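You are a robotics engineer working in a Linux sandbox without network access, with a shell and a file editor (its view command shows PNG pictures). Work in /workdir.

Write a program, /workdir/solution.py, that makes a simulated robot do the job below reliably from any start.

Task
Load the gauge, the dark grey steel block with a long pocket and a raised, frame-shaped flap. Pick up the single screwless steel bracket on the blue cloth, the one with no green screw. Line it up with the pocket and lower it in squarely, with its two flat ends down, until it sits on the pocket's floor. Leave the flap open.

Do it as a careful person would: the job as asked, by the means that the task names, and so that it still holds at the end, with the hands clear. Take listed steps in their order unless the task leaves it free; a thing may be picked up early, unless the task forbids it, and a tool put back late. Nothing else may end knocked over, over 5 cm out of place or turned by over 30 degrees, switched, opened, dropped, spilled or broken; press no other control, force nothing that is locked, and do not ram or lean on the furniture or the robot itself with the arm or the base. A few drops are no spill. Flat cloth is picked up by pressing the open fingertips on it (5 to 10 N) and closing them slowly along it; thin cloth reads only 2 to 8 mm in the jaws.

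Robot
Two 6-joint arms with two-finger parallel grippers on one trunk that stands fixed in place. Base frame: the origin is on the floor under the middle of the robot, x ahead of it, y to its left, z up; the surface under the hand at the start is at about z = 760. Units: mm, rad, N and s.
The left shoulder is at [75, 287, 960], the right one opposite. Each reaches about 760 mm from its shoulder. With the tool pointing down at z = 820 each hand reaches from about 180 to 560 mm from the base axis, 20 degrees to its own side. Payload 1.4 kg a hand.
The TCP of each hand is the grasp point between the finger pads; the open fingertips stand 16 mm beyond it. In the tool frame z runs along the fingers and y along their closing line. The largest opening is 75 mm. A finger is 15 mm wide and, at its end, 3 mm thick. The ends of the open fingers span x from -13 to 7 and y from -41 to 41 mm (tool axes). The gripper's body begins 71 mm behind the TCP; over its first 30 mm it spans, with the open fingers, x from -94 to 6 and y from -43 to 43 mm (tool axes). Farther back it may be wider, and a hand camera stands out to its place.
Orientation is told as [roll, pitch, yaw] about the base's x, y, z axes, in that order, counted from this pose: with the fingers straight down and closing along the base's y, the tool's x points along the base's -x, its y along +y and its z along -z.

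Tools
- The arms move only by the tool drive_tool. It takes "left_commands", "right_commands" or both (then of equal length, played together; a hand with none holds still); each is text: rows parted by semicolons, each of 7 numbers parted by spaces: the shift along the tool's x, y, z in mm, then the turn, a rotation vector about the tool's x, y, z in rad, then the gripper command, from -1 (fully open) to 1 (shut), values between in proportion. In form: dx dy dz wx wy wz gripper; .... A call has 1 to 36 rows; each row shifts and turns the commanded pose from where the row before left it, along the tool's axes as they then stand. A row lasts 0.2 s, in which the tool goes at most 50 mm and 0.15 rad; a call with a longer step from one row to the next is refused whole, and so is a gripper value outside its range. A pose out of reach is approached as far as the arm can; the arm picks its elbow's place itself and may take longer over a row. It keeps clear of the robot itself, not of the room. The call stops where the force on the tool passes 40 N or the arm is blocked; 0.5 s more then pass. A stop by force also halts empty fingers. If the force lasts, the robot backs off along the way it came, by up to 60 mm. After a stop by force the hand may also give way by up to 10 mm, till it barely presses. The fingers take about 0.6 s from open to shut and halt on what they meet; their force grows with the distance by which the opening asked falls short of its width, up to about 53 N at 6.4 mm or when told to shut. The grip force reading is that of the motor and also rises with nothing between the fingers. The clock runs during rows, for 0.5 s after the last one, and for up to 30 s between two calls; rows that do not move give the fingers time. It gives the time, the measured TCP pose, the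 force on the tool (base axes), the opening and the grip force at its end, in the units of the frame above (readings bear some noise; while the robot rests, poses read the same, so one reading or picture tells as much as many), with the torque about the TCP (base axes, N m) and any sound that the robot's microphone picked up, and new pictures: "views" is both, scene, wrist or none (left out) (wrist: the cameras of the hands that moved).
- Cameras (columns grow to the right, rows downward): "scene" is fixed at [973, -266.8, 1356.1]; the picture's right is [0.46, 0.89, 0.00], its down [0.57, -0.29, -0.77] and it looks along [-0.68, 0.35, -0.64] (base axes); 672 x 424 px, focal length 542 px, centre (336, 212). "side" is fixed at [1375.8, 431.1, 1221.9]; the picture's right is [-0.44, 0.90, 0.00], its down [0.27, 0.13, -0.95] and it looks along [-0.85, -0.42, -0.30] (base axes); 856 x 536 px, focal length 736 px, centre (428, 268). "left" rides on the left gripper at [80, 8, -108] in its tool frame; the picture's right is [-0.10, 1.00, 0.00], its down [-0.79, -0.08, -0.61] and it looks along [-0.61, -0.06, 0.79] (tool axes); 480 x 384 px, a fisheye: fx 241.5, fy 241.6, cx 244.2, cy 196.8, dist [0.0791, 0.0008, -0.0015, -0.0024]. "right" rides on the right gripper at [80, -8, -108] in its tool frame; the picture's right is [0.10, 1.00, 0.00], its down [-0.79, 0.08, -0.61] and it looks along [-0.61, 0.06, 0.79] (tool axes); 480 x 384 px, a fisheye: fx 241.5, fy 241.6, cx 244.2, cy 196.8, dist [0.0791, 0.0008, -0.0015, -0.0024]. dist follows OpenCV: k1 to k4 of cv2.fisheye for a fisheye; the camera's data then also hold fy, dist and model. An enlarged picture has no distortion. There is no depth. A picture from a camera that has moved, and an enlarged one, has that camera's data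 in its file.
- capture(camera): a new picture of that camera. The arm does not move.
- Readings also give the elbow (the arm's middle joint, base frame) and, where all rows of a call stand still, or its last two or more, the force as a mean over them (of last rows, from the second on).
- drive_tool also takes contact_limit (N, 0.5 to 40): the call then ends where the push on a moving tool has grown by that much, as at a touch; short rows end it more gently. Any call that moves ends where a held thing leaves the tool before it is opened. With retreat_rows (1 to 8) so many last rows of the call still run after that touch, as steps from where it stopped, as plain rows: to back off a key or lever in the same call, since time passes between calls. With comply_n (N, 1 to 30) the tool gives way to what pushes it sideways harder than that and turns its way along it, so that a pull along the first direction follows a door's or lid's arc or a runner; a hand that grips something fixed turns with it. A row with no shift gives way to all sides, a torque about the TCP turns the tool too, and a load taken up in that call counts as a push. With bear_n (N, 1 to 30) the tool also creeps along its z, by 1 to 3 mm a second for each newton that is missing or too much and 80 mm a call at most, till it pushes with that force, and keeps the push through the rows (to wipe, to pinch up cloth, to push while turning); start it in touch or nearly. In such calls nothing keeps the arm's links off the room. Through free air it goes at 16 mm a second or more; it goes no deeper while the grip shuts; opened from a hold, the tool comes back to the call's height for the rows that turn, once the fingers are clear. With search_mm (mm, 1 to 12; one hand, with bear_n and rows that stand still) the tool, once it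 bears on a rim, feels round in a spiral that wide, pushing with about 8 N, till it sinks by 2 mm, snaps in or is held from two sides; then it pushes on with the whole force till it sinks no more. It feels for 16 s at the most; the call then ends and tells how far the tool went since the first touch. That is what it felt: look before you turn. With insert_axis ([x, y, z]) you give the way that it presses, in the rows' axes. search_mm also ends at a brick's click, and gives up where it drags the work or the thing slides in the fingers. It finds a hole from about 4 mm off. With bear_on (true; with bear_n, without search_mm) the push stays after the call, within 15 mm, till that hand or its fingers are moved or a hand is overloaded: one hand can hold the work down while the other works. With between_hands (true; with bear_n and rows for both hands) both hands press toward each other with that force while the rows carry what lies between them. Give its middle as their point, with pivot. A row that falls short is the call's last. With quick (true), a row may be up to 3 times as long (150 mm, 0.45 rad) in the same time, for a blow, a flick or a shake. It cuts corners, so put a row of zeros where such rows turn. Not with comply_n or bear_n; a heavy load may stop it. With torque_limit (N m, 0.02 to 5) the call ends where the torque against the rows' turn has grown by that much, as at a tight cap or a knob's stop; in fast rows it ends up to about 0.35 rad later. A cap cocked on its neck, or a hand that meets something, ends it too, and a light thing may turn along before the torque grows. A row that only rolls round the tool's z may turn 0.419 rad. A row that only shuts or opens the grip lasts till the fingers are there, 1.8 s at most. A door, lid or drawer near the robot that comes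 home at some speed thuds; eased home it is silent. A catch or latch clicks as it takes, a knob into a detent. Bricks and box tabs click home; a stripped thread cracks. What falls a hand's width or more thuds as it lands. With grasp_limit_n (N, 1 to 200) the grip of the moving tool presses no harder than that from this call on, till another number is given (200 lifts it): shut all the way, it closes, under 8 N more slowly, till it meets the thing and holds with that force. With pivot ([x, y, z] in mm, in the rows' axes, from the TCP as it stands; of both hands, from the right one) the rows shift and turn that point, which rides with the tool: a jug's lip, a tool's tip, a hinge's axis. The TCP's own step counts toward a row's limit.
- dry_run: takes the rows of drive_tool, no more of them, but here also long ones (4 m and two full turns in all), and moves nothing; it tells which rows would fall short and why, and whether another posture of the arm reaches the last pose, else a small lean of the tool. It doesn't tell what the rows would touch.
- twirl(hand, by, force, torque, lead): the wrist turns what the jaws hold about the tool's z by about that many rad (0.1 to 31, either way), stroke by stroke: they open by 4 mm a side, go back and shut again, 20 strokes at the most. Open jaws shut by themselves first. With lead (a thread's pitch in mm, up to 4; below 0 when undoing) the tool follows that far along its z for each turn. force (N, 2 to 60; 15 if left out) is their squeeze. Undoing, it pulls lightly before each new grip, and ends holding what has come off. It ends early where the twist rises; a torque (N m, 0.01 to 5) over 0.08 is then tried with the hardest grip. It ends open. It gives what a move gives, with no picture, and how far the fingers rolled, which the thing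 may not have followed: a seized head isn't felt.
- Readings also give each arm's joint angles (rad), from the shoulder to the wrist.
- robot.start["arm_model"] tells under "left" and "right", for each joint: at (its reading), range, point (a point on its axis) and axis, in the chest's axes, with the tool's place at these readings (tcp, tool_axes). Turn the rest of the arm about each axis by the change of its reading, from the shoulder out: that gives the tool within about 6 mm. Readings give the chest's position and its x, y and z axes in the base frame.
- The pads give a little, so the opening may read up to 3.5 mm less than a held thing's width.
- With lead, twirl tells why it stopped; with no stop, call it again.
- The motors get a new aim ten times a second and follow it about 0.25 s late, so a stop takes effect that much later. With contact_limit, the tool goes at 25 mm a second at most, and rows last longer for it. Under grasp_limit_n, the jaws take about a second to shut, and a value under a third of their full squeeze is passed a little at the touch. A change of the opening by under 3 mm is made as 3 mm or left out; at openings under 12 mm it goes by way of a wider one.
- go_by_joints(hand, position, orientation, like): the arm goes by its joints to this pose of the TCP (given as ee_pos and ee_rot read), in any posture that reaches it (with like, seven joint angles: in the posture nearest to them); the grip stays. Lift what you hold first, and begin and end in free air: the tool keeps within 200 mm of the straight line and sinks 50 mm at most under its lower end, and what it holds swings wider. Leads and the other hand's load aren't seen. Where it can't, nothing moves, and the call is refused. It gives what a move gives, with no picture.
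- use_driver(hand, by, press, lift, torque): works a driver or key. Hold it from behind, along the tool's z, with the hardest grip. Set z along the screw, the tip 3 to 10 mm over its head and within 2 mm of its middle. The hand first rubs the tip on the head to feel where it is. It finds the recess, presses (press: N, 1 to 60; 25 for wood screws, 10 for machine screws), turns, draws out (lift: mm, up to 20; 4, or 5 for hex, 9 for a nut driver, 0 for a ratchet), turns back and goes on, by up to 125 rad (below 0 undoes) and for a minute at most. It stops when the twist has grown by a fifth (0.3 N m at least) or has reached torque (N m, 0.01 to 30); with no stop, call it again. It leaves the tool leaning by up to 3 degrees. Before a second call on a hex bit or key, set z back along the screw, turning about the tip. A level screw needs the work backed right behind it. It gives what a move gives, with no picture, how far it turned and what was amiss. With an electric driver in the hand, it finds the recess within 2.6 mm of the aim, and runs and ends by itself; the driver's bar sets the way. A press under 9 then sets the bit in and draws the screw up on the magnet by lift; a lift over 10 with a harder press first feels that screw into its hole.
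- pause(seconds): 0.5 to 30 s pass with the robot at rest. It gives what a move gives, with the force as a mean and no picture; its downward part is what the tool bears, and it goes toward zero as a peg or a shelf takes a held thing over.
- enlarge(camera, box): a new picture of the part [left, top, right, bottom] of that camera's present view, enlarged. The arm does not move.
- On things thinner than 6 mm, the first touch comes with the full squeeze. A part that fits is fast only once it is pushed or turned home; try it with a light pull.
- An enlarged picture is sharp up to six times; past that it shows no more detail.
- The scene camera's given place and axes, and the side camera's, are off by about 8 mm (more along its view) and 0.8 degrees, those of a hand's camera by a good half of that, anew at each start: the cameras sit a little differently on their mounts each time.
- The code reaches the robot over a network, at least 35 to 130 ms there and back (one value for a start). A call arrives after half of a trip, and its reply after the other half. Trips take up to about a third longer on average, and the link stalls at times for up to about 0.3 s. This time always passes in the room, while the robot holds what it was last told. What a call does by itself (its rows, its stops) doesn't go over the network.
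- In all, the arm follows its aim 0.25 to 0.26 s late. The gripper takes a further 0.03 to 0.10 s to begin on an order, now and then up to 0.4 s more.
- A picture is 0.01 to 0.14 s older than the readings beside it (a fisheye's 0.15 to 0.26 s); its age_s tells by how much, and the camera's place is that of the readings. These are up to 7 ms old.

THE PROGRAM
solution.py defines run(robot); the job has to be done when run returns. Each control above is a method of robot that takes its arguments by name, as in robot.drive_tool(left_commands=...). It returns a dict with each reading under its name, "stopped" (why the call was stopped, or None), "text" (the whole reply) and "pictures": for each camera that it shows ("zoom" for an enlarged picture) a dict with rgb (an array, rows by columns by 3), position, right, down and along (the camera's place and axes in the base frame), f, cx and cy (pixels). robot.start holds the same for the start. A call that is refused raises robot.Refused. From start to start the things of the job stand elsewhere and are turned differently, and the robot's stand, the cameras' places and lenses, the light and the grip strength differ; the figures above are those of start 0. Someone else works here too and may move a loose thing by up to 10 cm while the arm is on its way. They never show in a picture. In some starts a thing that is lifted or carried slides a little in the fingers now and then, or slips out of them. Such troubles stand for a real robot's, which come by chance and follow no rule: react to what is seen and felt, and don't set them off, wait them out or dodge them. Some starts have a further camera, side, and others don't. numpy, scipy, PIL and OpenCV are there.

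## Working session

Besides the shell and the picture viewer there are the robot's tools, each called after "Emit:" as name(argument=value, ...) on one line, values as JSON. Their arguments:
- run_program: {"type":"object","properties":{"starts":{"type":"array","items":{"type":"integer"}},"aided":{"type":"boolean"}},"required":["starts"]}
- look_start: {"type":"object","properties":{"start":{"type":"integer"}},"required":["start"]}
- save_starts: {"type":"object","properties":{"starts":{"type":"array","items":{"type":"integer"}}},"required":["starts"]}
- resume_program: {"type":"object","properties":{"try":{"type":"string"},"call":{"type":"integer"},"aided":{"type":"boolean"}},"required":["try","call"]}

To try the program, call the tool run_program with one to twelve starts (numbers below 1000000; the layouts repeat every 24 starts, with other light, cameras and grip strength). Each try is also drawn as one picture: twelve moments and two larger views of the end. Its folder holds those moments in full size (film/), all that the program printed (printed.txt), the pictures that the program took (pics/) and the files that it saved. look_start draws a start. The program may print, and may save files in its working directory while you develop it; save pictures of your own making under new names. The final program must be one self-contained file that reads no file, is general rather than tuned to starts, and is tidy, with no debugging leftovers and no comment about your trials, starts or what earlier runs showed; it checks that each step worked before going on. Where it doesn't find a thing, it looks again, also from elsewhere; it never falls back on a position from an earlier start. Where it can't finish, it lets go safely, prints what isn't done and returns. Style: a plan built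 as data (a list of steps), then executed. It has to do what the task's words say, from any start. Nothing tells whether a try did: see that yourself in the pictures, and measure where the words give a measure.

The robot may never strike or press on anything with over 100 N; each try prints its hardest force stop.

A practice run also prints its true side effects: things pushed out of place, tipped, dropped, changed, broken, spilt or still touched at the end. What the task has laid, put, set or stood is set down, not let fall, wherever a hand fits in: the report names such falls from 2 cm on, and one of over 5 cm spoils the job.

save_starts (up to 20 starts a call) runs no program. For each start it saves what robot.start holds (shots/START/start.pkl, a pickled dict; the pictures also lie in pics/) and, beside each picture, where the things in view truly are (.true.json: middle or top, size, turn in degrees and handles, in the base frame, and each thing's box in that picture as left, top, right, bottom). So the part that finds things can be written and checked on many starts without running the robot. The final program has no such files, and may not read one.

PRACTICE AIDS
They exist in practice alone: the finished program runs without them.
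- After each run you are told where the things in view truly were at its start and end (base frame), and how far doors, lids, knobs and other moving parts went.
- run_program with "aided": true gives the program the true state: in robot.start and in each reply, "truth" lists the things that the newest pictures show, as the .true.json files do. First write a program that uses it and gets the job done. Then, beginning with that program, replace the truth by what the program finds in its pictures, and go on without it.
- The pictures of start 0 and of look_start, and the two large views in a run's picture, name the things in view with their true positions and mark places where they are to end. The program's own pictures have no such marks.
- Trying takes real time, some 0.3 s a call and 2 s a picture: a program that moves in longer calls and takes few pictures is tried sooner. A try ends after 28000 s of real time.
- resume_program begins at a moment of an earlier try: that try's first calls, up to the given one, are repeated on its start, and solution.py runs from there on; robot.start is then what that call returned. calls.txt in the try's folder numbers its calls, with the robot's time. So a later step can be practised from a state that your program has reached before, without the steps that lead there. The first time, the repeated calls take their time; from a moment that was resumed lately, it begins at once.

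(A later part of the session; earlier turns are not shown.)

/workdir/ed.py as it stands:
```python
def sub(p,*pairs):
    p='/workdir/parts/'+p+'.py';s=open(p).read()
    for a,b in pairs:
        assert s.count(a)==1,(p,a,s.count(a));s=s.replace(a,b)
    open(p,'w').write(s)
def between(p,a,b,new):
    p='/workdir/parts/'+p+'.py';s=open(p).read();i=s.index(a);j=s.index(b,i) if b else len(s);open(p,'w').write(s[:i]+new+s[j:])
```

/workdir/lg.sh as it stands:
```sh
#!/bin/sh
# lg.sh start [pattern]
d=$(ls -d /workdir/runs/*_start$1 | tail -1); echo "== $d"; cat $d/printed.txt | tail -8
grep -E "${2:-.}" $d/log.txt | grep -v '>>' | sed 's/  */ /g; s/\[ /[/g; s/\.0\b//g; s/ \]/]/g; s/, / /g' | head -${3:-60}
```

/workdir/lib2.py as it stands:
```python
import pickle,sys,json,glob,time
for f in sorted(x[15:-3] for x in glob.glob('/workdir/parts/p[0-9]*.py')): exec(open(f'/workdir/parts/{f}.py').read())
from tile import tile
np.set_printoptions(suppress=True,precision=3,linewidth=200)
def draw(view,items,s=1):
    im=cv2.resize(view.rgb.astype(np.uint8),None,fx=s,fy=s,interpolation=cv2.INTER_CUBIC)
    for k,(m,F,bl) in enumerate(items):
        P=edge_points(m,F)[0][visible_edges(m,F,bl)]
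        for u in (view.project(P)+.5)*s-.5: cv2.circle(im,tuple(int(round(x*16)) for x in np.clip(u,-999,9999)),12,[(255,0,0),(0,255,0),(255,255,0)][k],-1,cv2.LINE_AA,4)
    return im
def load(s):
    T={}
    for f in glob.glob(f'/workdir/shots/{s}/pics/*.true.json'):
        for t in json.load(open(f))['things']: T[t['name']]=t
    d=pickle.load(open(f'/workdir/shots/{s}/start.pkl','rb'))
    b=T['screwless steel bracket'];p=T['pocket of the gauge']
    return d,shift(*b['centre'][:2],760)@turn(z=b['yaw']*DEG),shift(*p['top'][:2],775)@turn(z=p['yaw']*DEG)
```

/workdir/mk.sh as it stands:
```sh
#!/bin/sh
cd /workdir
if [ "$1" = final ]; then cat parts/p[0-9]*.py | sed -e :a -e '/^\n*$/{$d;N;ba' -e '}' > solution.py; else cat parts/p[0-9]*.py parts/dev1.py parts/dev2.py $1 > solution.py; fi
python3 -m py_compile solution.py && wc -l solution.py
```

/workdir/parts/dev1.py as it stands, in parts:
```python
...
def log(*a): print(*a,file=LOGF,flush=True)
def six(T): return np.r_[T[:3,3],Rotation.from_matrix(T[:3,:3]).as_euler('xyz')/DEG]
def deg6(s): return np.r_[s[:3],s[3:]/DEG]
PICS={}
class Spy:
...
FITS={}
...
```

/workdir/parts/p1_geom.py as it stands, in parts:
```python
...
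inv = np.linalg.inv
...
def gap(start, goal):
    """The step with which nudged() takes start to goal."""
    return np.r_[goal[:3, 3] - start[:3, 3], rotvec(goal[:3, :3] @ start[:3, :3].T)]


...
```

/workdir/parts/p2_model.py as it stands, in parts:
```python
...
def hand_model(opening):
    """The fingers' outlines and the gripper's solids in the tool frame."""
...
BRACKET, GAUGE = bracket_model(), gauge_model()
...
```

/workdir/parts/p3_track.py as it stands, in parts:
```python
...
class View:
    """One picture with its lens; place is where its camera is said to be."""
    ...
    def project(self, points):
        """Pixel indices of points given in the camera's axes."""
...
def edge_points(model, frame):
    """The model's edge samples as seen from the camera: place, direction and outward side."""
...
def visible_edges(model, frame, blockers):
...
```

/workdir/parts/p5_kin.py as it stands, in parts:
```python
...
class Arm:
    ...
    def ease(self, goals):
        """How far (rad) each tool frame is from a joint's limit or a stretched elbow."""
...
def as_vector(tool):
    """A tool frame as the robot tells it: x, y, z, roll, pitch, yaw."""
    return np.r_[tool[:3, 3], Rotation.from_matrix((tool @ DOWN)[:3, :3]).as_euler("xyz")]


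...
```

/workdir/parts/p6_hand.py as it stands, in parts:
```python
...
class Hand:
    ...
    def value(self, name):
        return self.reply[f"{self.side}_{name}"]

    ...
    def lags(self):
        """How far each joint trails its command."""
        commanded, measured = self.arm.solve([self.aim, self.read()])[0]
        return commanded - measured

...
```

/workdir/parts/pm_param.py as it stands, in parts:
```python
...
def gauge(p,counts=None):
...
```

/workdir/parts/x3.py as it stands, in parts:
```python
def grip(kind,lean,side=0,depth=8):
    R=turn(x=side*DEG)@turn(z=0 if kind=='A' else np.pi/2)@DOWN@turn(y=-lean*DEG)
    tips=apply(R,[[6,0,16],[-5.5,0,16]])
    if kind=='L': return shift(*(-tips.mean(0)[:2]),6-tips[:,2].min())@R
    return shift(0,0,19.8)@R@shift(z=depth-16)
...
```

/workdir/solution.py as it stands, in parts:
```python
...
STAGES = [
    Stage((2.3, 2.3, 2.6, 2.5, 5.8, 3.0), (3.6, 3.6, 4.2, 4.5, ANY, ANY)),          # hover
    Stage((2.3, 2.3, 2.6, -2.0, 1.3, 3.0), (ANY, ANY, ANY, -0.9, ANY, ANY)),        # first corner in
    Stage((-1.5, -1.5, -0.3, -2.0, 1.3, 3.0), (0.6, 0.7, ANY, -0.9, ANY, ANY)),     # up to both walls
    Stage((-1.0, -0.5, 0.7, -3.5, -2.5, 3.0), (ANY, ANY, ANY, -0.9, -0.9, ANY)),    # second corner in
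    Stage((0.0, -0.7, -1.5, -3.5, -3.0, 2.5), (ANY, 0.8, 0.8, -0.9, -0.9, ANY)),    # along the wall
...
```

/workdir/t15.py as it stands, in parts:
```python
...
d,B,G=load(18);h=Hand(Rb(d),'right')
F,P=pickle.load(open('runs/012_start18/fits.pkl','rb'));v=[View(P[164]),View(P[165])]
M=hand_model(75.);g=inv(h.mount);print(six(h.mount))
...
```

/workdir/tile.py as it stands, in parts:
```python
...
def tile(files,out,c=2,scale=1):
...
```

```bash
cd /workdir && cat > parts/dev2.py <<'E'
import sys
def _wrap(name,post=None):
    f=globals()[name]
    def g(*a,**k):
        t=time.process_time();log(R.n,'>>',name)
        try: r=f(*a,**k)
        except Exception as e: log(R.n,'!!',name,repr(e),truth());raise
        if post: post(r,*a)
        log(R.n,'<<',name,'cpu %.1f'%(time.process_time()-t),truth());return r
    globals()[name]=g
def truth():
    b=R.truth.get('screwless')
    return (b['centre'],b['yaw'],b['tilt'],b['foot_top_z']) if b else ''
def desc(a):
    if isinstance(a,Hand): return a.side
    if isinstance(a,Grip): return 'grip w%.0f %s cost %.2f'%(a.width,deg6(as_vector(a.frame)).round(),a.cost)
    if isinstance(a,Entry): return 'entry %d %d'%(a.end,a.side)
    if isinstance(a,np.ndarray): return str(six(a).round())
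    return str(a)
_wrap('make_plan',lambda r,job:[log('    plan',s.words,[desc(a) for a in s.arguments]) for s in r[:-5]]+[log('    plan G',six(job.gauge),'B',six(job.bracket))])
for _n in('look_over','pick_up','set_down','line_up','lower_in','let_go','inspect','recover'): _wrap(_n)
TR=[]
def _fw(r,j,h,e): log(R.n,'WAY',r,h.side[0],'w%.0f'%h.grip.width,e.end,e.side,'ease %.2f'%h.arm.ease(h.aim)[0],''.join(TR));TR.clear()
_wrap('feel_way_in',_fw)
def _wm(cls,name,post):
    f=getattr(cls,name)
    def g(*a,**k):
        r=f(*a,**k);post(r,*a);return r
    setattr(cls,name,g)
_best=best_of
def best_of(*fits):
    b=_best(*fits)
    if id(b) in REG:
        for n,k,x in REG[id(b)][1]: FITS[n][k]=x
    return b
def sh(): return ' '.join('%s%.2f/%d'%(k,v[1],v[4]) for k,v in FITS.get(R.n,{}).items())
_wm(Hand,'sight',lambda r,h,m,e,*a:log(R.n,'sight',h.side,sh(),None if r is None else deg6(gap(e,r))[[0,1,5]].round(1),'bias',deg6(h.bias)[2:5].round(1)))
_wm(Hand,'between_jaws',lambda r,h,e:log(R.n,'jaws',sh(),None if r is None else six(inv(e)@r).round(1),h.value('gripper_width')))
_wm(Hand,'calibrate',lambda r,h:log(R.n,'cal',sh(),six(h.mount).round(1)))
_wm(Hand,'feel_play',lambda r,h:log(R.n,'play',(h.play[:,1]*1e3).round()))
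_wm(Job,'find_from_afar',lambda r,j,m:log(R.n,'afar',sh(),None if r is None else six(r)[[0,1,5]].round()))
_wm(Job,'find_by_hand',lambda r,j,h,m:log(R.n,'byhand',h.side,sh(),None if r is None else six(r)))
LAST={}
def _m(r,j,h,e):
    LAST['t']='F %s lag %s'%((j.gauge[:3,:3].T@h.value('force')).round(),(h.lags()*1e3).round())
    if h.load is None: log(R.n,'measure',sh(),six(r))
_wm(Job,'measure',_m)
def _l(r,e,b):
    f=sys._getframe(3);st=f.f_locals.get('stage');k='-' if st is None else str([s is st for s in STAGES].index(True));TR.append(k)
    log(R.n,' L',k,sh(),r.round(1),LAST.get('t'),truth()[3] if truth() else '')
_wm(Entry,'lengths',_l)
_run=run
def run(robot):
    global R
    R=Spy(robot);R.Refused=robot.Refused
    try: _run(R)
    finally: dump()
E
python3 - <<'E'
import sys;sys.path.insert(0,'/workdir')
from ed import *
between('dev1','FITS={}','','''FITS={};REG={}
_fit=fit_model
def fit_model(model,guess,views,reaches,blockers=(),*a,**k):
    f=_fit(model,guess,views,reaches,blockers,*a,**k);key='B' if model is BRACKET else 'G' if model is GAUGE else 'F'
    REG[id(f)]=(f,[(v.lens.get('n',0),key,(None,f.share,f.frame,list(blockers),f.count)) for v in views])
    for n,k,x in REG[id(f)][1]: FITS.setdefault(n,{})[k]=x
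    return f
def dump(): pickle.dump((FITS,PICS),open('fits.pkl','wb'))
''')
E
cat > ov.py <<'E'
from lib2 import *
d=sys.argv[1]
if d.isdigit(): d=sorted(glob.glob(f'/workdir/runs/*_start{d}'))[-1]
F,P=pickle.load(open(d+'/fits.pkl','rb'));s=float(sys.argv[2]);ims=[]
ns=[int(x) for x in sys.argv[3:]] or sorted(F)
if len(ns)==2 and ns[1]<0: ns=[n for n in range(ns[0],-ns[1]+1) if n in P]
for n in ns:
    if n not in P: continue
    im=P[n]['rgb'];k=s*480/im.shape[1];v=View(P[n])
    im=cv2.resize(im,None,fx=k,fy=k,interpolation=cv2.INTER_CUBIC if k>1 else cv2.INTER_AREA);t=str(n)
    for nm,x in F.get(n,{}).items():
        m=dict(B=BRACKET,G=GAUGE,F=hand_model(75.))[nm]
        for u in (v.project(edge_points(m,x[2])[0][visible_edges(m,x[2],x[3])])+.5)*k-.5: cv2.circle(im,tuple(int(round(a*16)) for a in np.clip(u,-999,9999)),8,dict(B=(255,0,0),G=(0,255,0),F=(255,255,0))[nm],-1,cv2.LINE_AA,4)
        t+=' %s%.2f'%(nm,x[1])
    cv2.putText(im,t,(25,14),0,.5,(255,255,0));ims.append(im)
tile(ims,'v/m.png',min(len(ims),int(1950/(480*s))))
E
cat > sm.sh <<'E'
#!/bin/sh
# sm.sh [pattern] : summary of the last batch
b=$(ls /workdir/runs | tail -1 | cut -d_ -f1)
for d in $(ls -dv /workdir/runs/${b}_*); do echo "== ${d##*start}"; grep -E "${1:-WAY|!!|measure}" $d/log.txt | grep -v '>>' | sed 's/  */ /g; s/\[ /[/g; s/\.0\b//g; s/\. / /g; s/\.\]/]/g; s/ \]/]/g; s/, / /g' | cut -c1-170 | head -${2:-12}; done
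E
chmod +x sm.sh; sed -i 's#s/\\.0\\b//g;#s/\\.0\\b//g; s/\\. / /g; s/\\.\\]/]/g;#' lg.sh; ./mk.sh; du -sh runs; df -h /workdir | tail -1
```

```text
1482 solution.py
923M	runs
/dev/vda        252G  2.6G   79G   4% /
```

Emit:
run_program(starts=[0,1,4,7,10,18], aided=true)

```text
start 0: the program ran to its end; ended at 294 s after 209 calls; force stops 0; side effects: none; picture: runs/013_start0/film.png
truly, at the start (base frame, mm): screwless steel bracket middle [609.0, 75.0, 770.0], turned 24.0 degrees; pocket of the gauge top [574.0, -87.0, 769.0], turned -126.0 degrees; flap of the gauge middle [601.0, -107.0, 821.0], turned to 100.0 degrees (shut 0.0, open 100.0); steel pocket gauge middle [571.0, -84.0, 772.0], turned -126.0 degrees
truly, at the end (base frame, mm): screwless steel bracket middle [432.0, -201.0, 770.0], turned -118.0 degrees; pocket of the gauge top [568.0, -85.0, 769.0], turned -116.0 degrees; steel pocket gauge middle [565.0, -83.0, 772.0], turned -116.0 degrees; flap of the gauge middle [599.0, -100.0, 821.0], turned to 100.0 degrees (shut 0.0, open 100.0); brown liner paper middle [420.0, 450.0, 760.0], its own corners [[556.0, 289.0, 760.0], [533.0, 629.0, 760.0], [283.0, 611.0, 760.0], [307.0, 272.0, 760.0]], 100% lying open; cream rag middle [540.0, -493.0, 777.0], its own corners [[533.0, -516.0, 761.0], [449.0, -506.0, 779.0], [533.0, -363.0, 761.0], [624.0, -503.0, 761.0]], 35% lying open
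truly, parts that move: flap of the gauge turns from 0 (shut) to 100 (open) degrees: 100 at the start, 100 to 100 on the way, 100 at the end
could not lower it to the pocket's floor: the gauge is not where it was
could not pick up the bracket: the bracket is not where it was
could not pick up the bracket: the bracket is not where it was
could not pick up the bracket: the bracket is not where it was
could not pick up the bracket: the bracket is not where it was

start 1: the program ran to its end; ended at 457 s after 274 calls; force stops 0; side effects: none; picture: runs/013_start1/film.png
truly, at the start (base frame, mm): screwless steel bracket middle [426.0, 110.0, 770.0], turned 98.0 degrees; pocket of the gauge top [638.0, -71.0, 769.0], turned -69.0 degrees; brown liner paper middle [420.0, 450.0, 760.0], its own corners [[557.0, 289.0, 760.0], [533.0, 628.0, 760.0], [283.0, 611.0, 760.0], [307.0, 272.0, 760.0]], 100% lying open; steel pocket gauge middle [634.0, -72.0, 772.0], turned -69.0 degrees; flap of the gauge middle [670.0, -59.0, 821.0], turned to 100.0 degrees (shut 0.0, open 100.0)
truly, at the end (base frame, mm): screwless steel bracket middle [556.0, -237.0, 770.0], turned 120.0 degrees; pocket of the gauge top [637.0, -71.0, 769.0], turned -69.0 degrees; steel pocket gauge middle [633.0, -73.0, 772.0], turned -69.0 degrees; flap of the gauge middle [668.0, -59.0, 821.0], turned to 100.0 degrees (shut 0.0, open 100.0); cream rag middle [540.0, -493.0, 777.0], its own corners [[533.0, -516.0, 761.0], [449.0, -507.0, 779.0], [533.0, -364.0, 761.0], [624.0, -503.0, 761.0]], 35% lying open; brown liner paper middle [420.0, 450.0, 760.0], its own corners [[557.0, 289.0, 760.0], [533.0, 628.0, 760.0], [283.0, 611.0, 760.0], [307.0, 272.0, 760.0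]], 100% lying open
truly, parts that move: flap of the gauge turns from 0 (shut) to 100 (open) degrees: 100 at the start, 100 to 100 on the way, 100 at the end
could not lower it to the pocket's floor: the bracket would not enter the pocket
could not pick up the bracket: the bracket is not where it was
could not pick up the bracket: the bracket is not where it was
could not pick up the bracket: the bracket is not where it was
could not pick up the bracket: the bracket is not where it was

start 4: the program ran to its end; ended at 131 s after 99 calls; force stops 0; side effects: reject is still touched; picture: runs/013_start4/film.png
truly, at the start (base frame, mm): screwless steel bracket middle [456.0, 114.0, 770.0], turned -72.0 degrees; pocket of the gauge top [544.0, -90.0, 769.0], turned 152.0 degrees; flap of the gauge middle [528.0, -120.0, 821.0], turned to 100.0 degrees (shut 0.0, open 100.0); steel pocket gauge middle [546.0, -86.0, 772.0], turned 152.0 degrees; brown liner paper middle [420.0, 400.0, 760.0], its own corners [[557.0, 239.0, 760.0], [533.0, 578.0, 760.0], [283.0, 561.0, 760.0], [307.0, 222.0, 760.0]], 100% lying open
truly, at the end (base frame, mm): screwless steel bracket middle [559.0, -66.0, 813.0], turned 152.0 degrees; pocket of the gauge top [544.0, -90.0, 769.0], turned 152.0 degrees; flap of the gauge middle [528.0, -120.0, 821.0], turned to 100.0 degrees (shut 0.0, open 100.0); steel pocket gauge middle [546.0, -86.0, 772.0], turned 152.0 degrees; brown liner paper middle [420.0, 400.0, 760.0], its own corners [[557.0, 239.0, 760.0], [533.0, 578.0, 760.0], [283.0, 561.0, 760.0], [307.0, 222.0, 760.0]], 100% lying open
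truly, parts that move: flap of the gauge turns from 0 (shut) to 100 (open) degrees: 100 at the start, 100 to 100 on the way, 100 at the end
could not line it up with the pocket: the bracket has shifted in the fingers
could not find the gauge and the bracket: the pocket is out of reach
could not find the gauge and the bracket: the pocket is out of reach
could not find the gauge and the bracket: the pocket is out of reach
could not find the gauge and the bracket: the pocket is out of reach

start 7: the program ran to its end; ended at 91 s after 68 calls; force stops 0; side effects: none; picture: runs/013_start7/film.png
truly, at the start (base frame, mm): screwless steel bracket middle [356.0, 116.0, 770.0], turned -112.0 degrees; pocket of the gauge top [348.0, -134.0, 769.0], turned -64.0 degrees; flap of the gauge middle [379.0, -119.0, 821.0], turned to 100.0 degrees (shut 0.0, open 100.0); steel pocket gauge middle [344.0, -136.0, 772.0], turned -64.0 degrees; brown liner paper middle [370.0, 400.0, 760.0], its own corners [[507.0, 239.0, 760.0], [483.0, 578.0, 760.0], [233.0, 561.0, 760.0], [257.0, 222.0, 760.0]], 100% lying open
truly, at the end (base frame, mm): screwless steel bracket middle [348.0, -134.0, 780.0], turned -64.0 degrees; pocket of the gauge top [348.0, -134.0, 769.0], turned -65.0 degrees; brown liner paper middle [370.0, 400.0, 760.0], its own corners [[507.0, 239.0, 760.0], [483.0, 578.0, 760.0], [233.0, 561.0, 760.0], [257.0, 222.0, 760.0]], 100% lying open; flap of the gauge middle [379.0, -119.0, 821.0], turned to 100.0 degrees (shut 0.0, open 100.0); steel pocket gauge middle [344.0, -136.0, 772.0], turned -65.0 degrees; cream rag middle [490.0, -543.0, 777.0], its own corners [[483.0, -566.0, 761.0], [399.0, -557.0, 779.0], [483.0, -414.0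, 761.0], [574.0, -553.0, 761.0]], 35% lying open
truly, parts that move: flap of the gauge turns from 0 (shut) to 100 (open) degrees: 100 at the start, 100 to 100 on the way, 100 at the end

start 10: the program ran to its end; ended at 146 s after 87 calls; force stops 0; side effects: none; picture: runs/013_start10/film.png
truly, at the start (base frame, mm): screwless steel bracket middle [423.0, 17.0, 770.0], turned 150.0 degrees; pocket of the gauge top [427.0, -144.0, 769.0], turned -162.0 degrees; flap of the gauge middle [437.0, -176.0, 821.0], turned to 100.0 degrees (shut 0.0, open 100.0); steel pocket gauge middle [426.0, -140.0, 772.0], turned -162.0 degrees; brown liner paper middle [470.0, 350.0, 760.0], its own corners [[607.0, 189.0, 760.0], [583.0, 528.0, 760.0], [333.0, 511.0, 760.0], [357.0, 172.0, 760.0]], 100% lying open
truly, at the end (base frame, mm): screwless steel bracket middle [427.0, -144.0, 780.0], turned -162.0 degrees; pocket of the gauge top [427.0, -144.0, 769.0], turned -162.0 degrees; brown liner paper middle [470.0, 350.0, 760.0], its own corners [[607.0, 189.0, 760.0], [583.0, 528.0, 760.0], [333.0, 511.0, 760.0], [357.0, 172.0, 760.0]], 100% lying open; flap of the gauge middle [437.0, -176.0, 821.0], turned to 100.0 degrees (shut 0.0, open 100.0); steel pocket gauge middle [426.0, -140.0, 772.0], turned -162.0 degrees; cream rag middle [590.0, -593.0, 777.0], its own corners [[583.0, -616.0, 761.0], [499.0, -607.0, 779.0], [583.0, -464.0, 761.0], [674.0, -603.0, 761.0]], 35% lying open
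truly, parts that move: flap of the gauge turns from 0 (shut) to 100 (open) degrees: 100 at the start, 100 to 100 on the way, 100 at the end

start 18: the program ran to its end; ended at 98 s after 70 calls; force stops 0; side effects: none; picture: runs/013_start18/film.png
truly, at the start (base frame, mm): screwless steel bracket middle [429.0, 103.0, 770.0], turned 9.0 degrees; pocket of the gauge top [460.0, -71.0, 769.0], turned -57.0 degrees; flap of the gauge middle [489.0, -53.0, 821.0], turned to 100.0 degrees (shut 0.0, open 100.0); steel pocket gauge middle [457.0, -73.0, 772.0], turned -57.0 degrees; brown liner paper middle [420.0, 350.0, 760.0], its own corners [[557.0, 189.0, 760.0], [533.0, 528.0, 760.0], [283.0, 511.0, 760.0], [307.0, 172.0, 760.0]], 100% lying open
truly, at the end (base frame, mm): screwless steel bracket middle [460.0, -71.0, 780.0], turned -58.0 degrees; pocket of the gauge top [460.0, -71.0, 769.0], turned -58.0 degrees; brown liner paper middle [420.0, 350.0, 760.0], its own corners [[557.0, 189.0, 760.0], [533.0, 528.0, 760.0], [283.0, 511.0, 760.0], [307.0, 172.0, 760.0]], 100% lying open; cream rag middle [540.0, -593.0, 777.0], its own corners [[533.0, -616.0, 761.0], [449.0, -607.0, 779.0], [533.0, -464.0, 761.0], [624.0, -603.0, 761.0]], 35% lying open; steel pocket gauge middle [457.0, -73.0, 772.0], turned -58.0 degrees; flap of the gauge middle [489.0, -53.0, 821.0], turned to 100.0 degrees (shut 0.0, open 100.0)
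truly, parts that move: flap of the gauge turns from 0 (shut) to 100 (open) degrees: 100 at the start, 100 to 100 on the way, 100 at the end
```

```bash
cd /workdir && ./sm.sh '' 7; ./lg.sh 0 ' L |sight|play' 40
```

```text
== 0
97 WAY False r w67 -1 -1 ease 0.59 -0001122333
144 !! feel_way_in Setback('the gauge is not where it was') ([569 -85 781] -116 1 [770 792])
144 !! lower_in Setback('the gauge is not where it was') ([569 -85 781] -116 1 [770 792])
174 !! pick_up Setback('the bracket is not where it was') ([432 -201 770] -118 0 [760 780])
184 !! pick_up Setback('the bracket is not where it was') ([432 -201 770] -118 0 [760 780])
196 !! pick_up Setback('the bracket is not where it was') ([432 -201 770] -118 0 [760 780])
209 !! pick_up Setback('the bracket is not where it was') ([432 -201 770] -118 0 [760 780])
== 1
63 WAY False r w67 -1 -1 ease 0.28 -000112223334
100 WAY False r w67 -1 -1 ease 0.26 -00000001112233344
139 WAY False r w67 -1 -1 ease 0.30 -000000000111122334
178 WAY False r w67 -1 -1 ease 0.27 -000000001111223344
215 WAY False r w67 -1 -1 ease 0.28 -00000011111223344
216 !! lower_in Setback('the bracket would not enter the pocket') ([630 -70 790] 111 3 [778 802])
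247 !! pick_up Setback('the bracket is not where it was') ([556 -237 770] 120 0 [760 780])
== 4
67 !! line_up Setback('the bracket has shifted in the fingers') ([559 -65 813] 152 1 [803 824])
75 !! make_plan Setback('the pocket is out of reach') ([559 -65 813] 152 1 [802 824])
83 !! make_plan Setback('the pocket is out of reach') ([559 -66 813] 152 1 [802 824])
91 !! make_plan Setback('the pocket is out of reach') ([559 -66 813] 152 1 [802 824])
99 !! make_plan Setback('the pocket is out of reach') ([559 -66 813] 152 1 [802 823])
== 7
62 WAY True l w12 1 -1 ease 0.28 -000001112233444
66 measure G0.85/370 B0.97/287 [-0.43 -0.13 -5.59 -0.13 -0.14 0.15]
== 10
81 WAY True r w67 -1 -1 ease 0.49 -000000000000000011223344
85 measure G0.86/218 B0.97/230 [0.34 0.81 -5.18 -0.07 -0.25 0.67]
== 18
64 WAY True l w12 1 -1 ease 0.23 -000011223344444
68 measure G0.84/355 B0.93/283 [-0.38 -0.29 -5.72 -0.15 -0.12 -0.02]
== /workdir/runs/013_start0
could not lower it to the pocket's floor: the gauge is not where it was
could not pick up the bracket: the bracket is not where it was
could not pick up the bracket: the bracket is not where it was
could not pick up the bracket: the bracket is not where it was
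could not pick up the bracket: the bracket is not where it was
10 sight right G0.97/685 [-1.7 9.3 -1.7] bias [-4.3 -2.7 1.9]
15 sight left G0.86/546 [-5.3 -0.8 0] bias [-2.6 0.9 -0.8]
16 sight left B0.99/397 [-2.5 7.2 -1.8] bias [-0.4 1.2 -0.8]
19 sight left B1.00/400 [1.3 2.7 0.3] bias [-0.6 1.3 -0.8]
22 sight left B1.00/312 [-0.5 0.6 0.1] bias [-0.6 1.4 -0.7]
54 sight right G0.83/77 None bias [-4.3 -2.7 1.9]
55 sight right B0.94/374 [-0.2 -0.3 1] bias [-5.4 -1.8 -0.2]
58 sight right B1.00/400 [0.3 -0.4 -0.3] bias [-4.9 -1.9 -0.1]
61 sight right B1.00/326 [0.1 0.2 0] bias [-4.7 -1.9 -0.2]
73 play [-21 13]
75 sight right G0.96/488 [-0.6 -1 -0.3] bias [-4.2 -2.3 2.4]
77 L - G0.69/373 B0.88/275 [3.4 -1.6 -0.4 8.4 13.6 4.4] F [0 -1 1] lag [-3 7 5 -13 13 -10] [784 814]
79 L 0 G0.66/364 B0.86/275 [4.4 1.4 3 4.5 9.8 4.5] F [6 -2 1] lag [-3 15 -9 4 13 2] [780 810]
81 L 0 G0.66/374 B0.88/272 [5 3.6 3.4 0.1 5.8 4.5] F [7 -2 2] lag [-3 13 -10 4 10 2] [776 807]
83 L 0 G0.70/389 B0.88/257 [4.4 3.6 2.6 -3.7 2.3 4.5] F [6 -2 2] lag [-2 8 1 -7 8 -1] [772 803]
85 L 1 G0.69/391 B0.89/261 [1 4.3 4 -3.6 1.5 4.5] F [6 -1 1] lag [-1 11 -4 -7 3 -7] [772 802]
87 L 1 G0.73/400 B0.89/262 [0.2 4.4 3.9 -3.8 1.7 4.5] F [7 -2 2] lag [1 11 -2 -10 3 -7] [772 802]
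89 L 2 G0.76/413 B0.83/218 [0 4 3.4 -4.5 -2 5.1] F [-5 1 -2] lag [-1 -14 2 -10 -20 -2] [771 799]
91 L 2 G0.78/427 B0.86/176 [-2.8 9.3 -3.4 -4.8 -3.5 2.1] F [-7 1 -1] lag [-2 -17 5 -17 -20 -3] [771 798]
93 L 3 G0.86/395 B0.93/193 [-2.6 8.9 -3.4 -1.8 -2.8 0.8] F [-1 1 -2] lag [3 -12 -2 -3 -6 -10] [772 799]
95 L 3 G0.88/397 B0.85/194 [-4.1 9.4 -4.5 -1.6 -2.1 3.4] F [-1 1 -1] lag [5 -12 -2 1 -8 -6] [773 801]
97 L 3 G0.91/422 B0.84/232 [-4.6 10.2 -0.7 1.8 0.1 4.5] F [-4 2 -1] lag [4 -13 4 8 -19 -12] [776 805]
100 L - G0.89/458 B0.96/299 [1.4 22.2 1.9 19.2 19.1 0.2] F [0 0 -1] lag [-7 -13 -8 2 -8 -6] [795 816]
102 L 0 G0.97/472 B0.99/305 [1.1 7.4 3.3 19.4 22.3 3.5] F [2 -2 3] lag [-5 15 -14 8 5 -1] [795 822]
104 L 0 G0.99/469 B0.98/304 [3.6 4.4 4 14.4 19.7 4.2] F [5 -3 -0] lag [-6 10 -4 -1 4 2] [790 820]
106 L 0 G0.99/471 B0.97/301 [4.6 3 2.5 11.9 17.4 4.4] F [5 -3 0] lag [-6 14 -7 -1 1 3] [788 818]
108 L 0 G1.00/461 B0.98/303 [4.6 2.3 2.8 7.1 12.6 4.5] F [6 -4 -1] lag [-4 11 -8 -1 2 -3] [783 813]
110 L 0 G1.00/462 B0.99/306 [4 1.9 2.1 4.8 10.5 4.5] F [4 -3 1] lag [-4 8 5 -15 0 -4] [781 811]
112 L 0 G0.99/461 B0.98/302 [2.8 0.9 1.4 3.3 8.7 4.3] F [0 -1 2] lag [-4 9 10 -12 -1 -4] [779 809]
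114 L 0 G0.97/449 B0.98/301 [4.4 2.4 2.8 -1.3 4.5 4.5] F [1 1 1] lag [-3 7 14 -20 -3 -9] [774 805]
116 L 0 G0.98/449 B0.98/303 [3.8 2.1 2.7 -1.8 3.8 4.4] F [1 -0 1] lag [-3 10 11 -17 -4 -8] [774 804]
118 L 0 G0.95/419 B0.97/300 [4.3 2.8 3.1 -4.1 1.8 4.5] F [-1 -0 2] lag [-3 8 14 -20 -6 -8] [772 802]
120 L 1 G0.92/400 B0.97/295 [1.6 1.2 1.4 -5 0.7 4.4] F [3 -1 2] lag [-1 12 1 -8 -5 -4] [771 801]
122 L 1 G0.92/390 B0.96/289 [1.4 1.1 1.7 -5.4 0.8 4.5] F [6 -4 1] lag [-1 11 -0 -10 -7 0] [770 801]
124 L 1 G0.92/393 B0.97/289 [1.2 1.1 1.5 -5.5 0.7 4.5] F [5 -2 1] lag [-0 8 3 -17 -12 0] [770 801]
126 L 1 G0.92/392 B0.97/293 [0.1 1.5 1.9 -5.6 0.5 4.5] F [-0 -1 -1] lag [1 -14 7 -20 -12 1] [770 801]
128 L 2 G0.90/336 B0.96/287 [-0 1.6 1.9 -6.1 -4.1 4.5] F [-1 1 -1] lag [-2 -18 8 -19 -22 0] [770 796]
130 L 3 G0.90/331 B0.98/305 [-0 2 1.7 -3.8 -3.8 4.4] F [-6 3 -1] lag [-3 -12 2 -19 -12 -4] [772 797]
132 L 3 G0.88/321 B0.97/301 [0 2.2 1.2 -3.6 -3.8 4.3] F [-3 1 -1] lag [-4 -5 -9 -14 -5 -2] [772 797]
134 L 3 G0.93/407 B0.99/305 [-0 1.6 1.3 -2.9 -2.7 4.1] F [5 -4 0] lag [-4 6 -5 -24 1 -6] [773 798]
```

```bash
cd /workdir && ./lg.sh 0 '^(13[6-9]|14|15|16|17)|plan' 40 | tail -n +7; python3 ov.py 0 1 87 89 91 97 136 140 142 144
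```

```text
 plan look at the gauge ['right' '[-0 -11 22 -180 44 -90]']
 plan pick up the bracket ['left' 'grip w67 [0 12 21 0 -48 -90] cost 0.65']
 plan set it down for a better grip ['left' '[430 0 760 0 0 0]']
 plan pick up the bracket ['right' 'grip w67 [-0 -11 22 0 -44 90] cost 0.60']
 plan G [576.82 -93.43 775 0 0 -126.05] B [612.09 68.43 760 0 0 24.19]
5 << make_plan cpu 1.4 ([609 75 770] 24 0 [760 780])
14 cal F0.87/149 [81.7 10.4 -115.5 -37.7 -0.1 95.4]
15 sight left G0.86/546 [-5.3 -0.8 0] bias [-2.6 0.9 -0.8]
16 sight left B0.99/397 [-2.5 7.2 -1.8] bias [-0.4 1.2 -0.8]
136 L 3 G0.91/340 B0.97/298 [-0 1.4 1.2 -4.1 -4 4.4] F [3 -1 2] lag [-6 9 -5 -26 3 -8] [772 797]
138 L 3 G0.90/338 B0.98/282 [0 1 1 -5 -5.3 4.3] F [2 -2 2] lag [-7 8 -5 -26 11 -13] [771 796]
140 L 3 G0.89/326 B0.98/279 [0.1 1.6 1.1 -5.8 -5.7 4.3] F [3 -3 0] lag [-9 6 -3 -27 14 -12] [770 795]
142 L 3 G0.92/344 B0.94/272 [-0 1.1 0.9 -5.7 -5.4 4.2] F [5 -4 1] lag [-10 5 -3 -27 17 -15] [770 795]
144 !! feel_way_in Setback('the gauge is not where it was') ([569 -85 781] -116 1 [770 792])
144 !! lower_in Setback('the gauge is not where it was') ([569 -85 781] -116 1 [770 792])
145 << recover cpu 0 ([565 -87 799] -116 2 [787 810])
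147 afar G0.63/264 [570 -82 -117]
 plan set it down for a better grip ['right' '[430 -200 760 0 0 -120]']
 plan look at the gauge ['right' '[-0 -10 22 180 40 -90]']
 plan pick up the bracket ['right' 'grip w67 [-0 -10 22 0 -40 90] cost 0.55']
 plan G [570.25 -83.58 775 0 0 -117.87] B [565.33 -82.86 788.73 -1.8 -0.65 -117.11]
148 << make_plan cpu 1.1 ([565 -87 799] -116 2 [787 811])
150 jaws B0.99/306 [0 0 -0 -0.5 -0 -0.1] 66.3
163 << set_down cpu 0.2 ([432 -201 770] -118 0 [760 780])
165 sight right G0.95/617 [-1.3 1.7 0.9] bias [-4.9 -2.8 1.7]
165 << look_over cpu 0.2 ([432 -201 770] -118 0 [760 780])
167 sight right G0.93/460 [4.1 -5.6 -0.5] bias [-4.9 -2.2 1.8]
168 sight right B0.69/289 [3.2 0.1 0.6] bias [-3.6 -2.3 2.1]
171 sight right B0.68/287 [-1 0.7 -0.2] bias [-2.3 -2.1 1.8]
174 sight right B0.66/280 None bias [-2.3 -2.1 1.8]
174 !! pick_up Setback('the bracket is not where it was') ([432 -201 770] -118 0 [760 780])
175 << recover cpu 0 ([432 -201 770] -118 0 [760 780])
177 afar G0.82/335 [569 -82 -117]
179 afar B0.66/281 [434 -199 -119]
 plan look at the gauge ['right' '[-0 -10 22 180 40 -90]']
 plan pick up the bracket ['right' 'grip w67 [-0 -10 22 0 -40 90] cost 0.55']
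 plan G [568.82 -81.94 775 0 0 -116.9] B [433.5 -199.24 760 0 0 -119.09]
179 << make_plan cpu 0.6 ([432 -201 770] -118 0 [760 780])
 plan look at the gauge ['right' '[-0 -10 22 180 40 -90]']
 plan pick up the bracket ['right' 'grip w67 [-0 -10 22 0 -40 90] cost 0.55']
```

View /workdir/v/m.png

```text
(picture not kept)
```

```bash
cd /workdir && cat > st.py <<'E'
import sys,subprocess
from PIL import Image
ims=[]
for a in sys.argv[1:]:
    subprocess.run('python3 ov.py '+a,shell=True);ims.append(Image.open('v/m.png').copy())
c=Image.new('RGB',(max(i.width for i in ims),sum(i.height for i in ims)));y=0
for i in ims: c.paste(i,(0,y));y+=i.height
c.save('v/m.png')
E
./lg.sh 1 'sight|jaws| L [2-4]' 32 | tail -n +7; ./lg.sh 1 '^24[4-7]'| tail -n +7; ./lg.sh 4 'sight|jaws|afar|plan ' 32 | tail -n +7; python3 st.py "0 1.3 144 171 179" "1 1.3 61 63 247"
```

```text
9 sight right G0.96/681 [-0.5 7.4 0.6] bias [-3.1 -2.7 -1.3]
11 sight right B1.00/397 [-18.6 17.2 0.3] bias [-2.2 -3.5 -1.6]
14 sight right B1.00/400 [-1.5 1.5 -0.1] bias [-2 -3.5 -1.6]
17 sight right B1.00/337 [-0 0.3 0] bias [-1.8 -3.5 -1.7]
27 jaws B1.00/276 [0.3 -0.4 0.6 -0.1 0 0] 75.1
30 jaws B1.00/295 [-0 -1 1.2 -0.1 0 -0.1] 66.4
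36 jaws B1.00/296 [-0 0 -0 -0 0 0] 66.4
37 sight right G0.93/465 [-2.7 0 0.3] bias [-3.4 -3.1 -0.6]
51 L 2 G0.76/401 B0.96/271 [0.3 3.9 3.5 -2.2 1.2 4.6] F [0 -1 3] lag [1 15 5 -8 -21 12] [774 802]
53 L 2 G0.76/390 B0.95/256 [0.2 3.6 2.8 -2.7 -1.7 4.7] F [-1 2 2] lag [0 16 7 -7 -23 10] [774 799]
55 L 2 G0.75/394 B0.93/203 [0.1 2.5 1.8 -4.1 -3.9 4.6] F [1 5 1] lag [2 15 5 0 -20 7] [772 797]
57 L 3 G0.76/398 B0.94/202 [0.1 1.6 1.8 -3.8 -4.2 4.6] F [1 4 -3] lag [4 -10 4 16 -10 7] [772 797]
59 L 3 G0.76/403 B0.93/197 [0.1 -0.5 -0.9 -3.5 -4.2 4.3] F [0 2 -3] lag [4 -13 -2 26 -6 5] [772 797]
61 L 3 G0.77/402 B0.95/212 [0.1 -0.4 -0.6 -3.2 -3.2 4.3] F [1 5 -2] lag [3 -12 -2 24 -9 2] [773 797]
63 L 4 G0.65/352 B0.97/280 [-3.4 0.6 1.2 0.1 -1.1 0.3] F [0 -3 2] lag [1 20 -1 6 1 -6] [775 797]
88 L 2 G0.75/402 B0.94/238 [0.3 2.4 2.5 -3.9 -0.6 4.5] F [1 1 2] lag [4 16 1 -3 -21 10] [772 800]
90 L 2 G0.76/402 B0.93/218 [0.1 2.5 1.9 -3.9 -2.8 4.7] F [1 0 2] lag [4 16 2 -4 -21 10] [772 798]
92 L 3 G0.78/403 B0.92/196 [0 1.6 0.6 -4.1 -4.2 4.5] F [0 1 -1] lag [4 -10 3 8 -20 3] [772 797]
94 L 3 G0.76/404 B0.93/195 [0.1 -0.8 -1 -3.9 -4.6 4.1] F [-0 2 -2] lag [6 -13 -3 19 -9 3] [772 796]
96 L 3 G0.75/408 B0.91/190 [0.1 -0.6 -1.1 -3.7 -4.2 4.2] F [1 5 -4] lag [6 -15 2 13 -11 -1] [772 796]
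98 L 4 G0.80/375 B0.96/269 [-3.7 -0.5 -0.7 -0.1 -1 0.7] F [-0 -5 3] lag [4 20 -2 7 0 -7] [775 797]
100 L 4 G0.91/385 B0.96/279 [-3.7 -0.2 -0.3 0.8 -0.4 -0.5] F [-1 -5 4] lag [2 26 5 -8 -1 -20] [775 798]
131 L 2 G0.75/402 B0.95/228 [0.2 1.2 0.8 -4.2 -1.5 4.5] F [0 2 2] lag [5 12 -5 12 -21 11] [772 799]
133 L 2 G0.73/393 B0.92/212 [0.2 0.7 0.4 -4 -2.6 4.5] F [1 -2 2] lag [3 18 -8 7 -27 13] [772 798]
135 L 3 G0.78/413 B0.96/196 [0 -0.2 -0.6 -4.5 -5.5 4] F [1 -5 2] lag [6 14 -7 11 -15 5] [771 796]
137 L 3 G0.76/405 B0.96/192 [0 -0.6 -0.8 -5.1 -5.6 3.9] F [1 3 -3] lag [7 -13 -1 10 -8 3] [771 795]
139 L 4 G0.66/375 B0.93/276 [-3.9 1.4 3.4 0.1 -0.9 1.1] F [0 -3 2] lag [3 20 -5 11 -3 -0] [775 797]
168 L 2 G0.76/404 B0.93/232 [0.1 2.7 2 -4.1 -1.2 4.6] F [1 -0 2] lag [4 20 4 -11 -22 10] [772 800]
170 L 2 G0.74/395 B0.90/204 [0.2 2.6 2.3 -4.1 -2.9 4.7] F [0 -4 2] lag [3 20 -0 -2 -30 10] [772 798]
172 L 3 G0.74/389 B0.93/199 [0.1 1.1 0.9 -3.7 -4.1 4.4] F [-1 0 -2] lag [4 -9 4 5 -18 5] [772 797]
174 L 3 G0.75/408 B0.89/188 [0.1 -0.4 -0.9 -3.9 -4.4 4.1] F [1 5 -2] lag [4 -12 1 12 -16 1] [772 796]
176 L 4 G0.83/380 B0.98/270 [-3.4 -0.5 -0.7 -0.2 -1.2 0.7] F [-0 -5 1] lag [3 20 -1 3 -2 -5] [775 797]
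244 sight right G0.94/658 [2.1 0.3 -0.5] bias [-2.9 -3 -1.1]
244 << look_over cpu 0.2 ([556 -237 770] 120 0 [760 780])
246 sight right G0.89/532 [-1.5 -2 -0] bias [-4.9 -2.4 0]
247 sight right B0.59/258 None bias [-4.9 -2.4 0]
247 !! pick_up Setback('the bracket is not where it was') ([556 -237 770] 120 0 [760 780])
247 << recover cpu 0 ([556 -237 770] 120 0 [760 780])
2 afar G0.84/477 [537 -88 152]
4 afar B1.00/398 [450 114 -72]
 plan look at the gauge ['right' '[0 5 23 180 20 90]']
 plan pick up the bracket ['left' 'grip w12 [-16 0 28 0 -12 0] cost 0.00']
 plan set it down for a better grip ['left' '[350 40 760 0 0 -140]']
 plan pick up the bracket ['right' 'grip w67 [0 5 23 0 -20 -90] cost 0.30']
 plan G [537.36 -87.57 775 0 0 151.58] B [449.71 114.07 760 0 0 -71.57]
5 << make_plan cpu 1.4 ([456 114 770] -72 0 [760 780])
10 sight right G0.99/399 [8.1 -3.6 -0.9] bias [-0.1 -1.2 -1.3]
15 sight left B0.97/365 [7.5 -3.6 -1] bias [-0.6 -0.9 1.1]
18 sight left B0.99/357 [-0.4 -0.2 0.1] bias [-0.3 -0.9 1.1]
21 sight left B0.99/352 [0.3 0.6 0.1] bias [-0.2 -0.8 1.1]
24 jaws B0.99/347 [0.6 0 0.1 0 0 -0] 32.2
27 jaws B0.99/158 [0.6 0.2 0.9 0.2 -0.1 0.2] 10.2
29 jaws B0.99/157 [0 -0.1 -0.1 0 0.1 -0] 10.2
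45 sight right B1.00/399 [2.1 3.3 0.2] bias [-1.9 -1.2 -2.1]
48 sight right B1.00/398 [-1.1 0.6 -0.1] bias [-2.4 -1.1 -2]
51 sight right B1.00/397 [-0.3 0.4 0.1] bias [-2.1 -1.2 -2.1]
57 jaws B1.00/304 [-0.3 0.4 -0 -0.3 -0.1 -0.1] 75
60 jaws B1.00/348 [0 0 0.3 0 0.1 -0.1] 66.5
62 afar G0.73/432 [545 -91 151]
67 jaws B0.58/226 None 66.5
75 afar G0.89/416 [546 -92 152]
75 !! make_plan Setback('the pocket is out of reach') ([559 -65 813] 152 1 [802 824])
83 afar G0.89/420 [546 -92 152]
83 !! make_plan Setback('the pocket is out of reach') ([559 -66 813] 152 1 [802 824])
91 afar G0.90/419 [546 -92 152]
91 !! make_plan Setback('the pocket is out of reach') ([559 -66 813] 152 1 [802 824])
99 afar G0.89/417 [546 -92 152]
99 !! make_plan Setback('the pocket is out of reach') ([559 -66 813] 152 1 [802 823])
```

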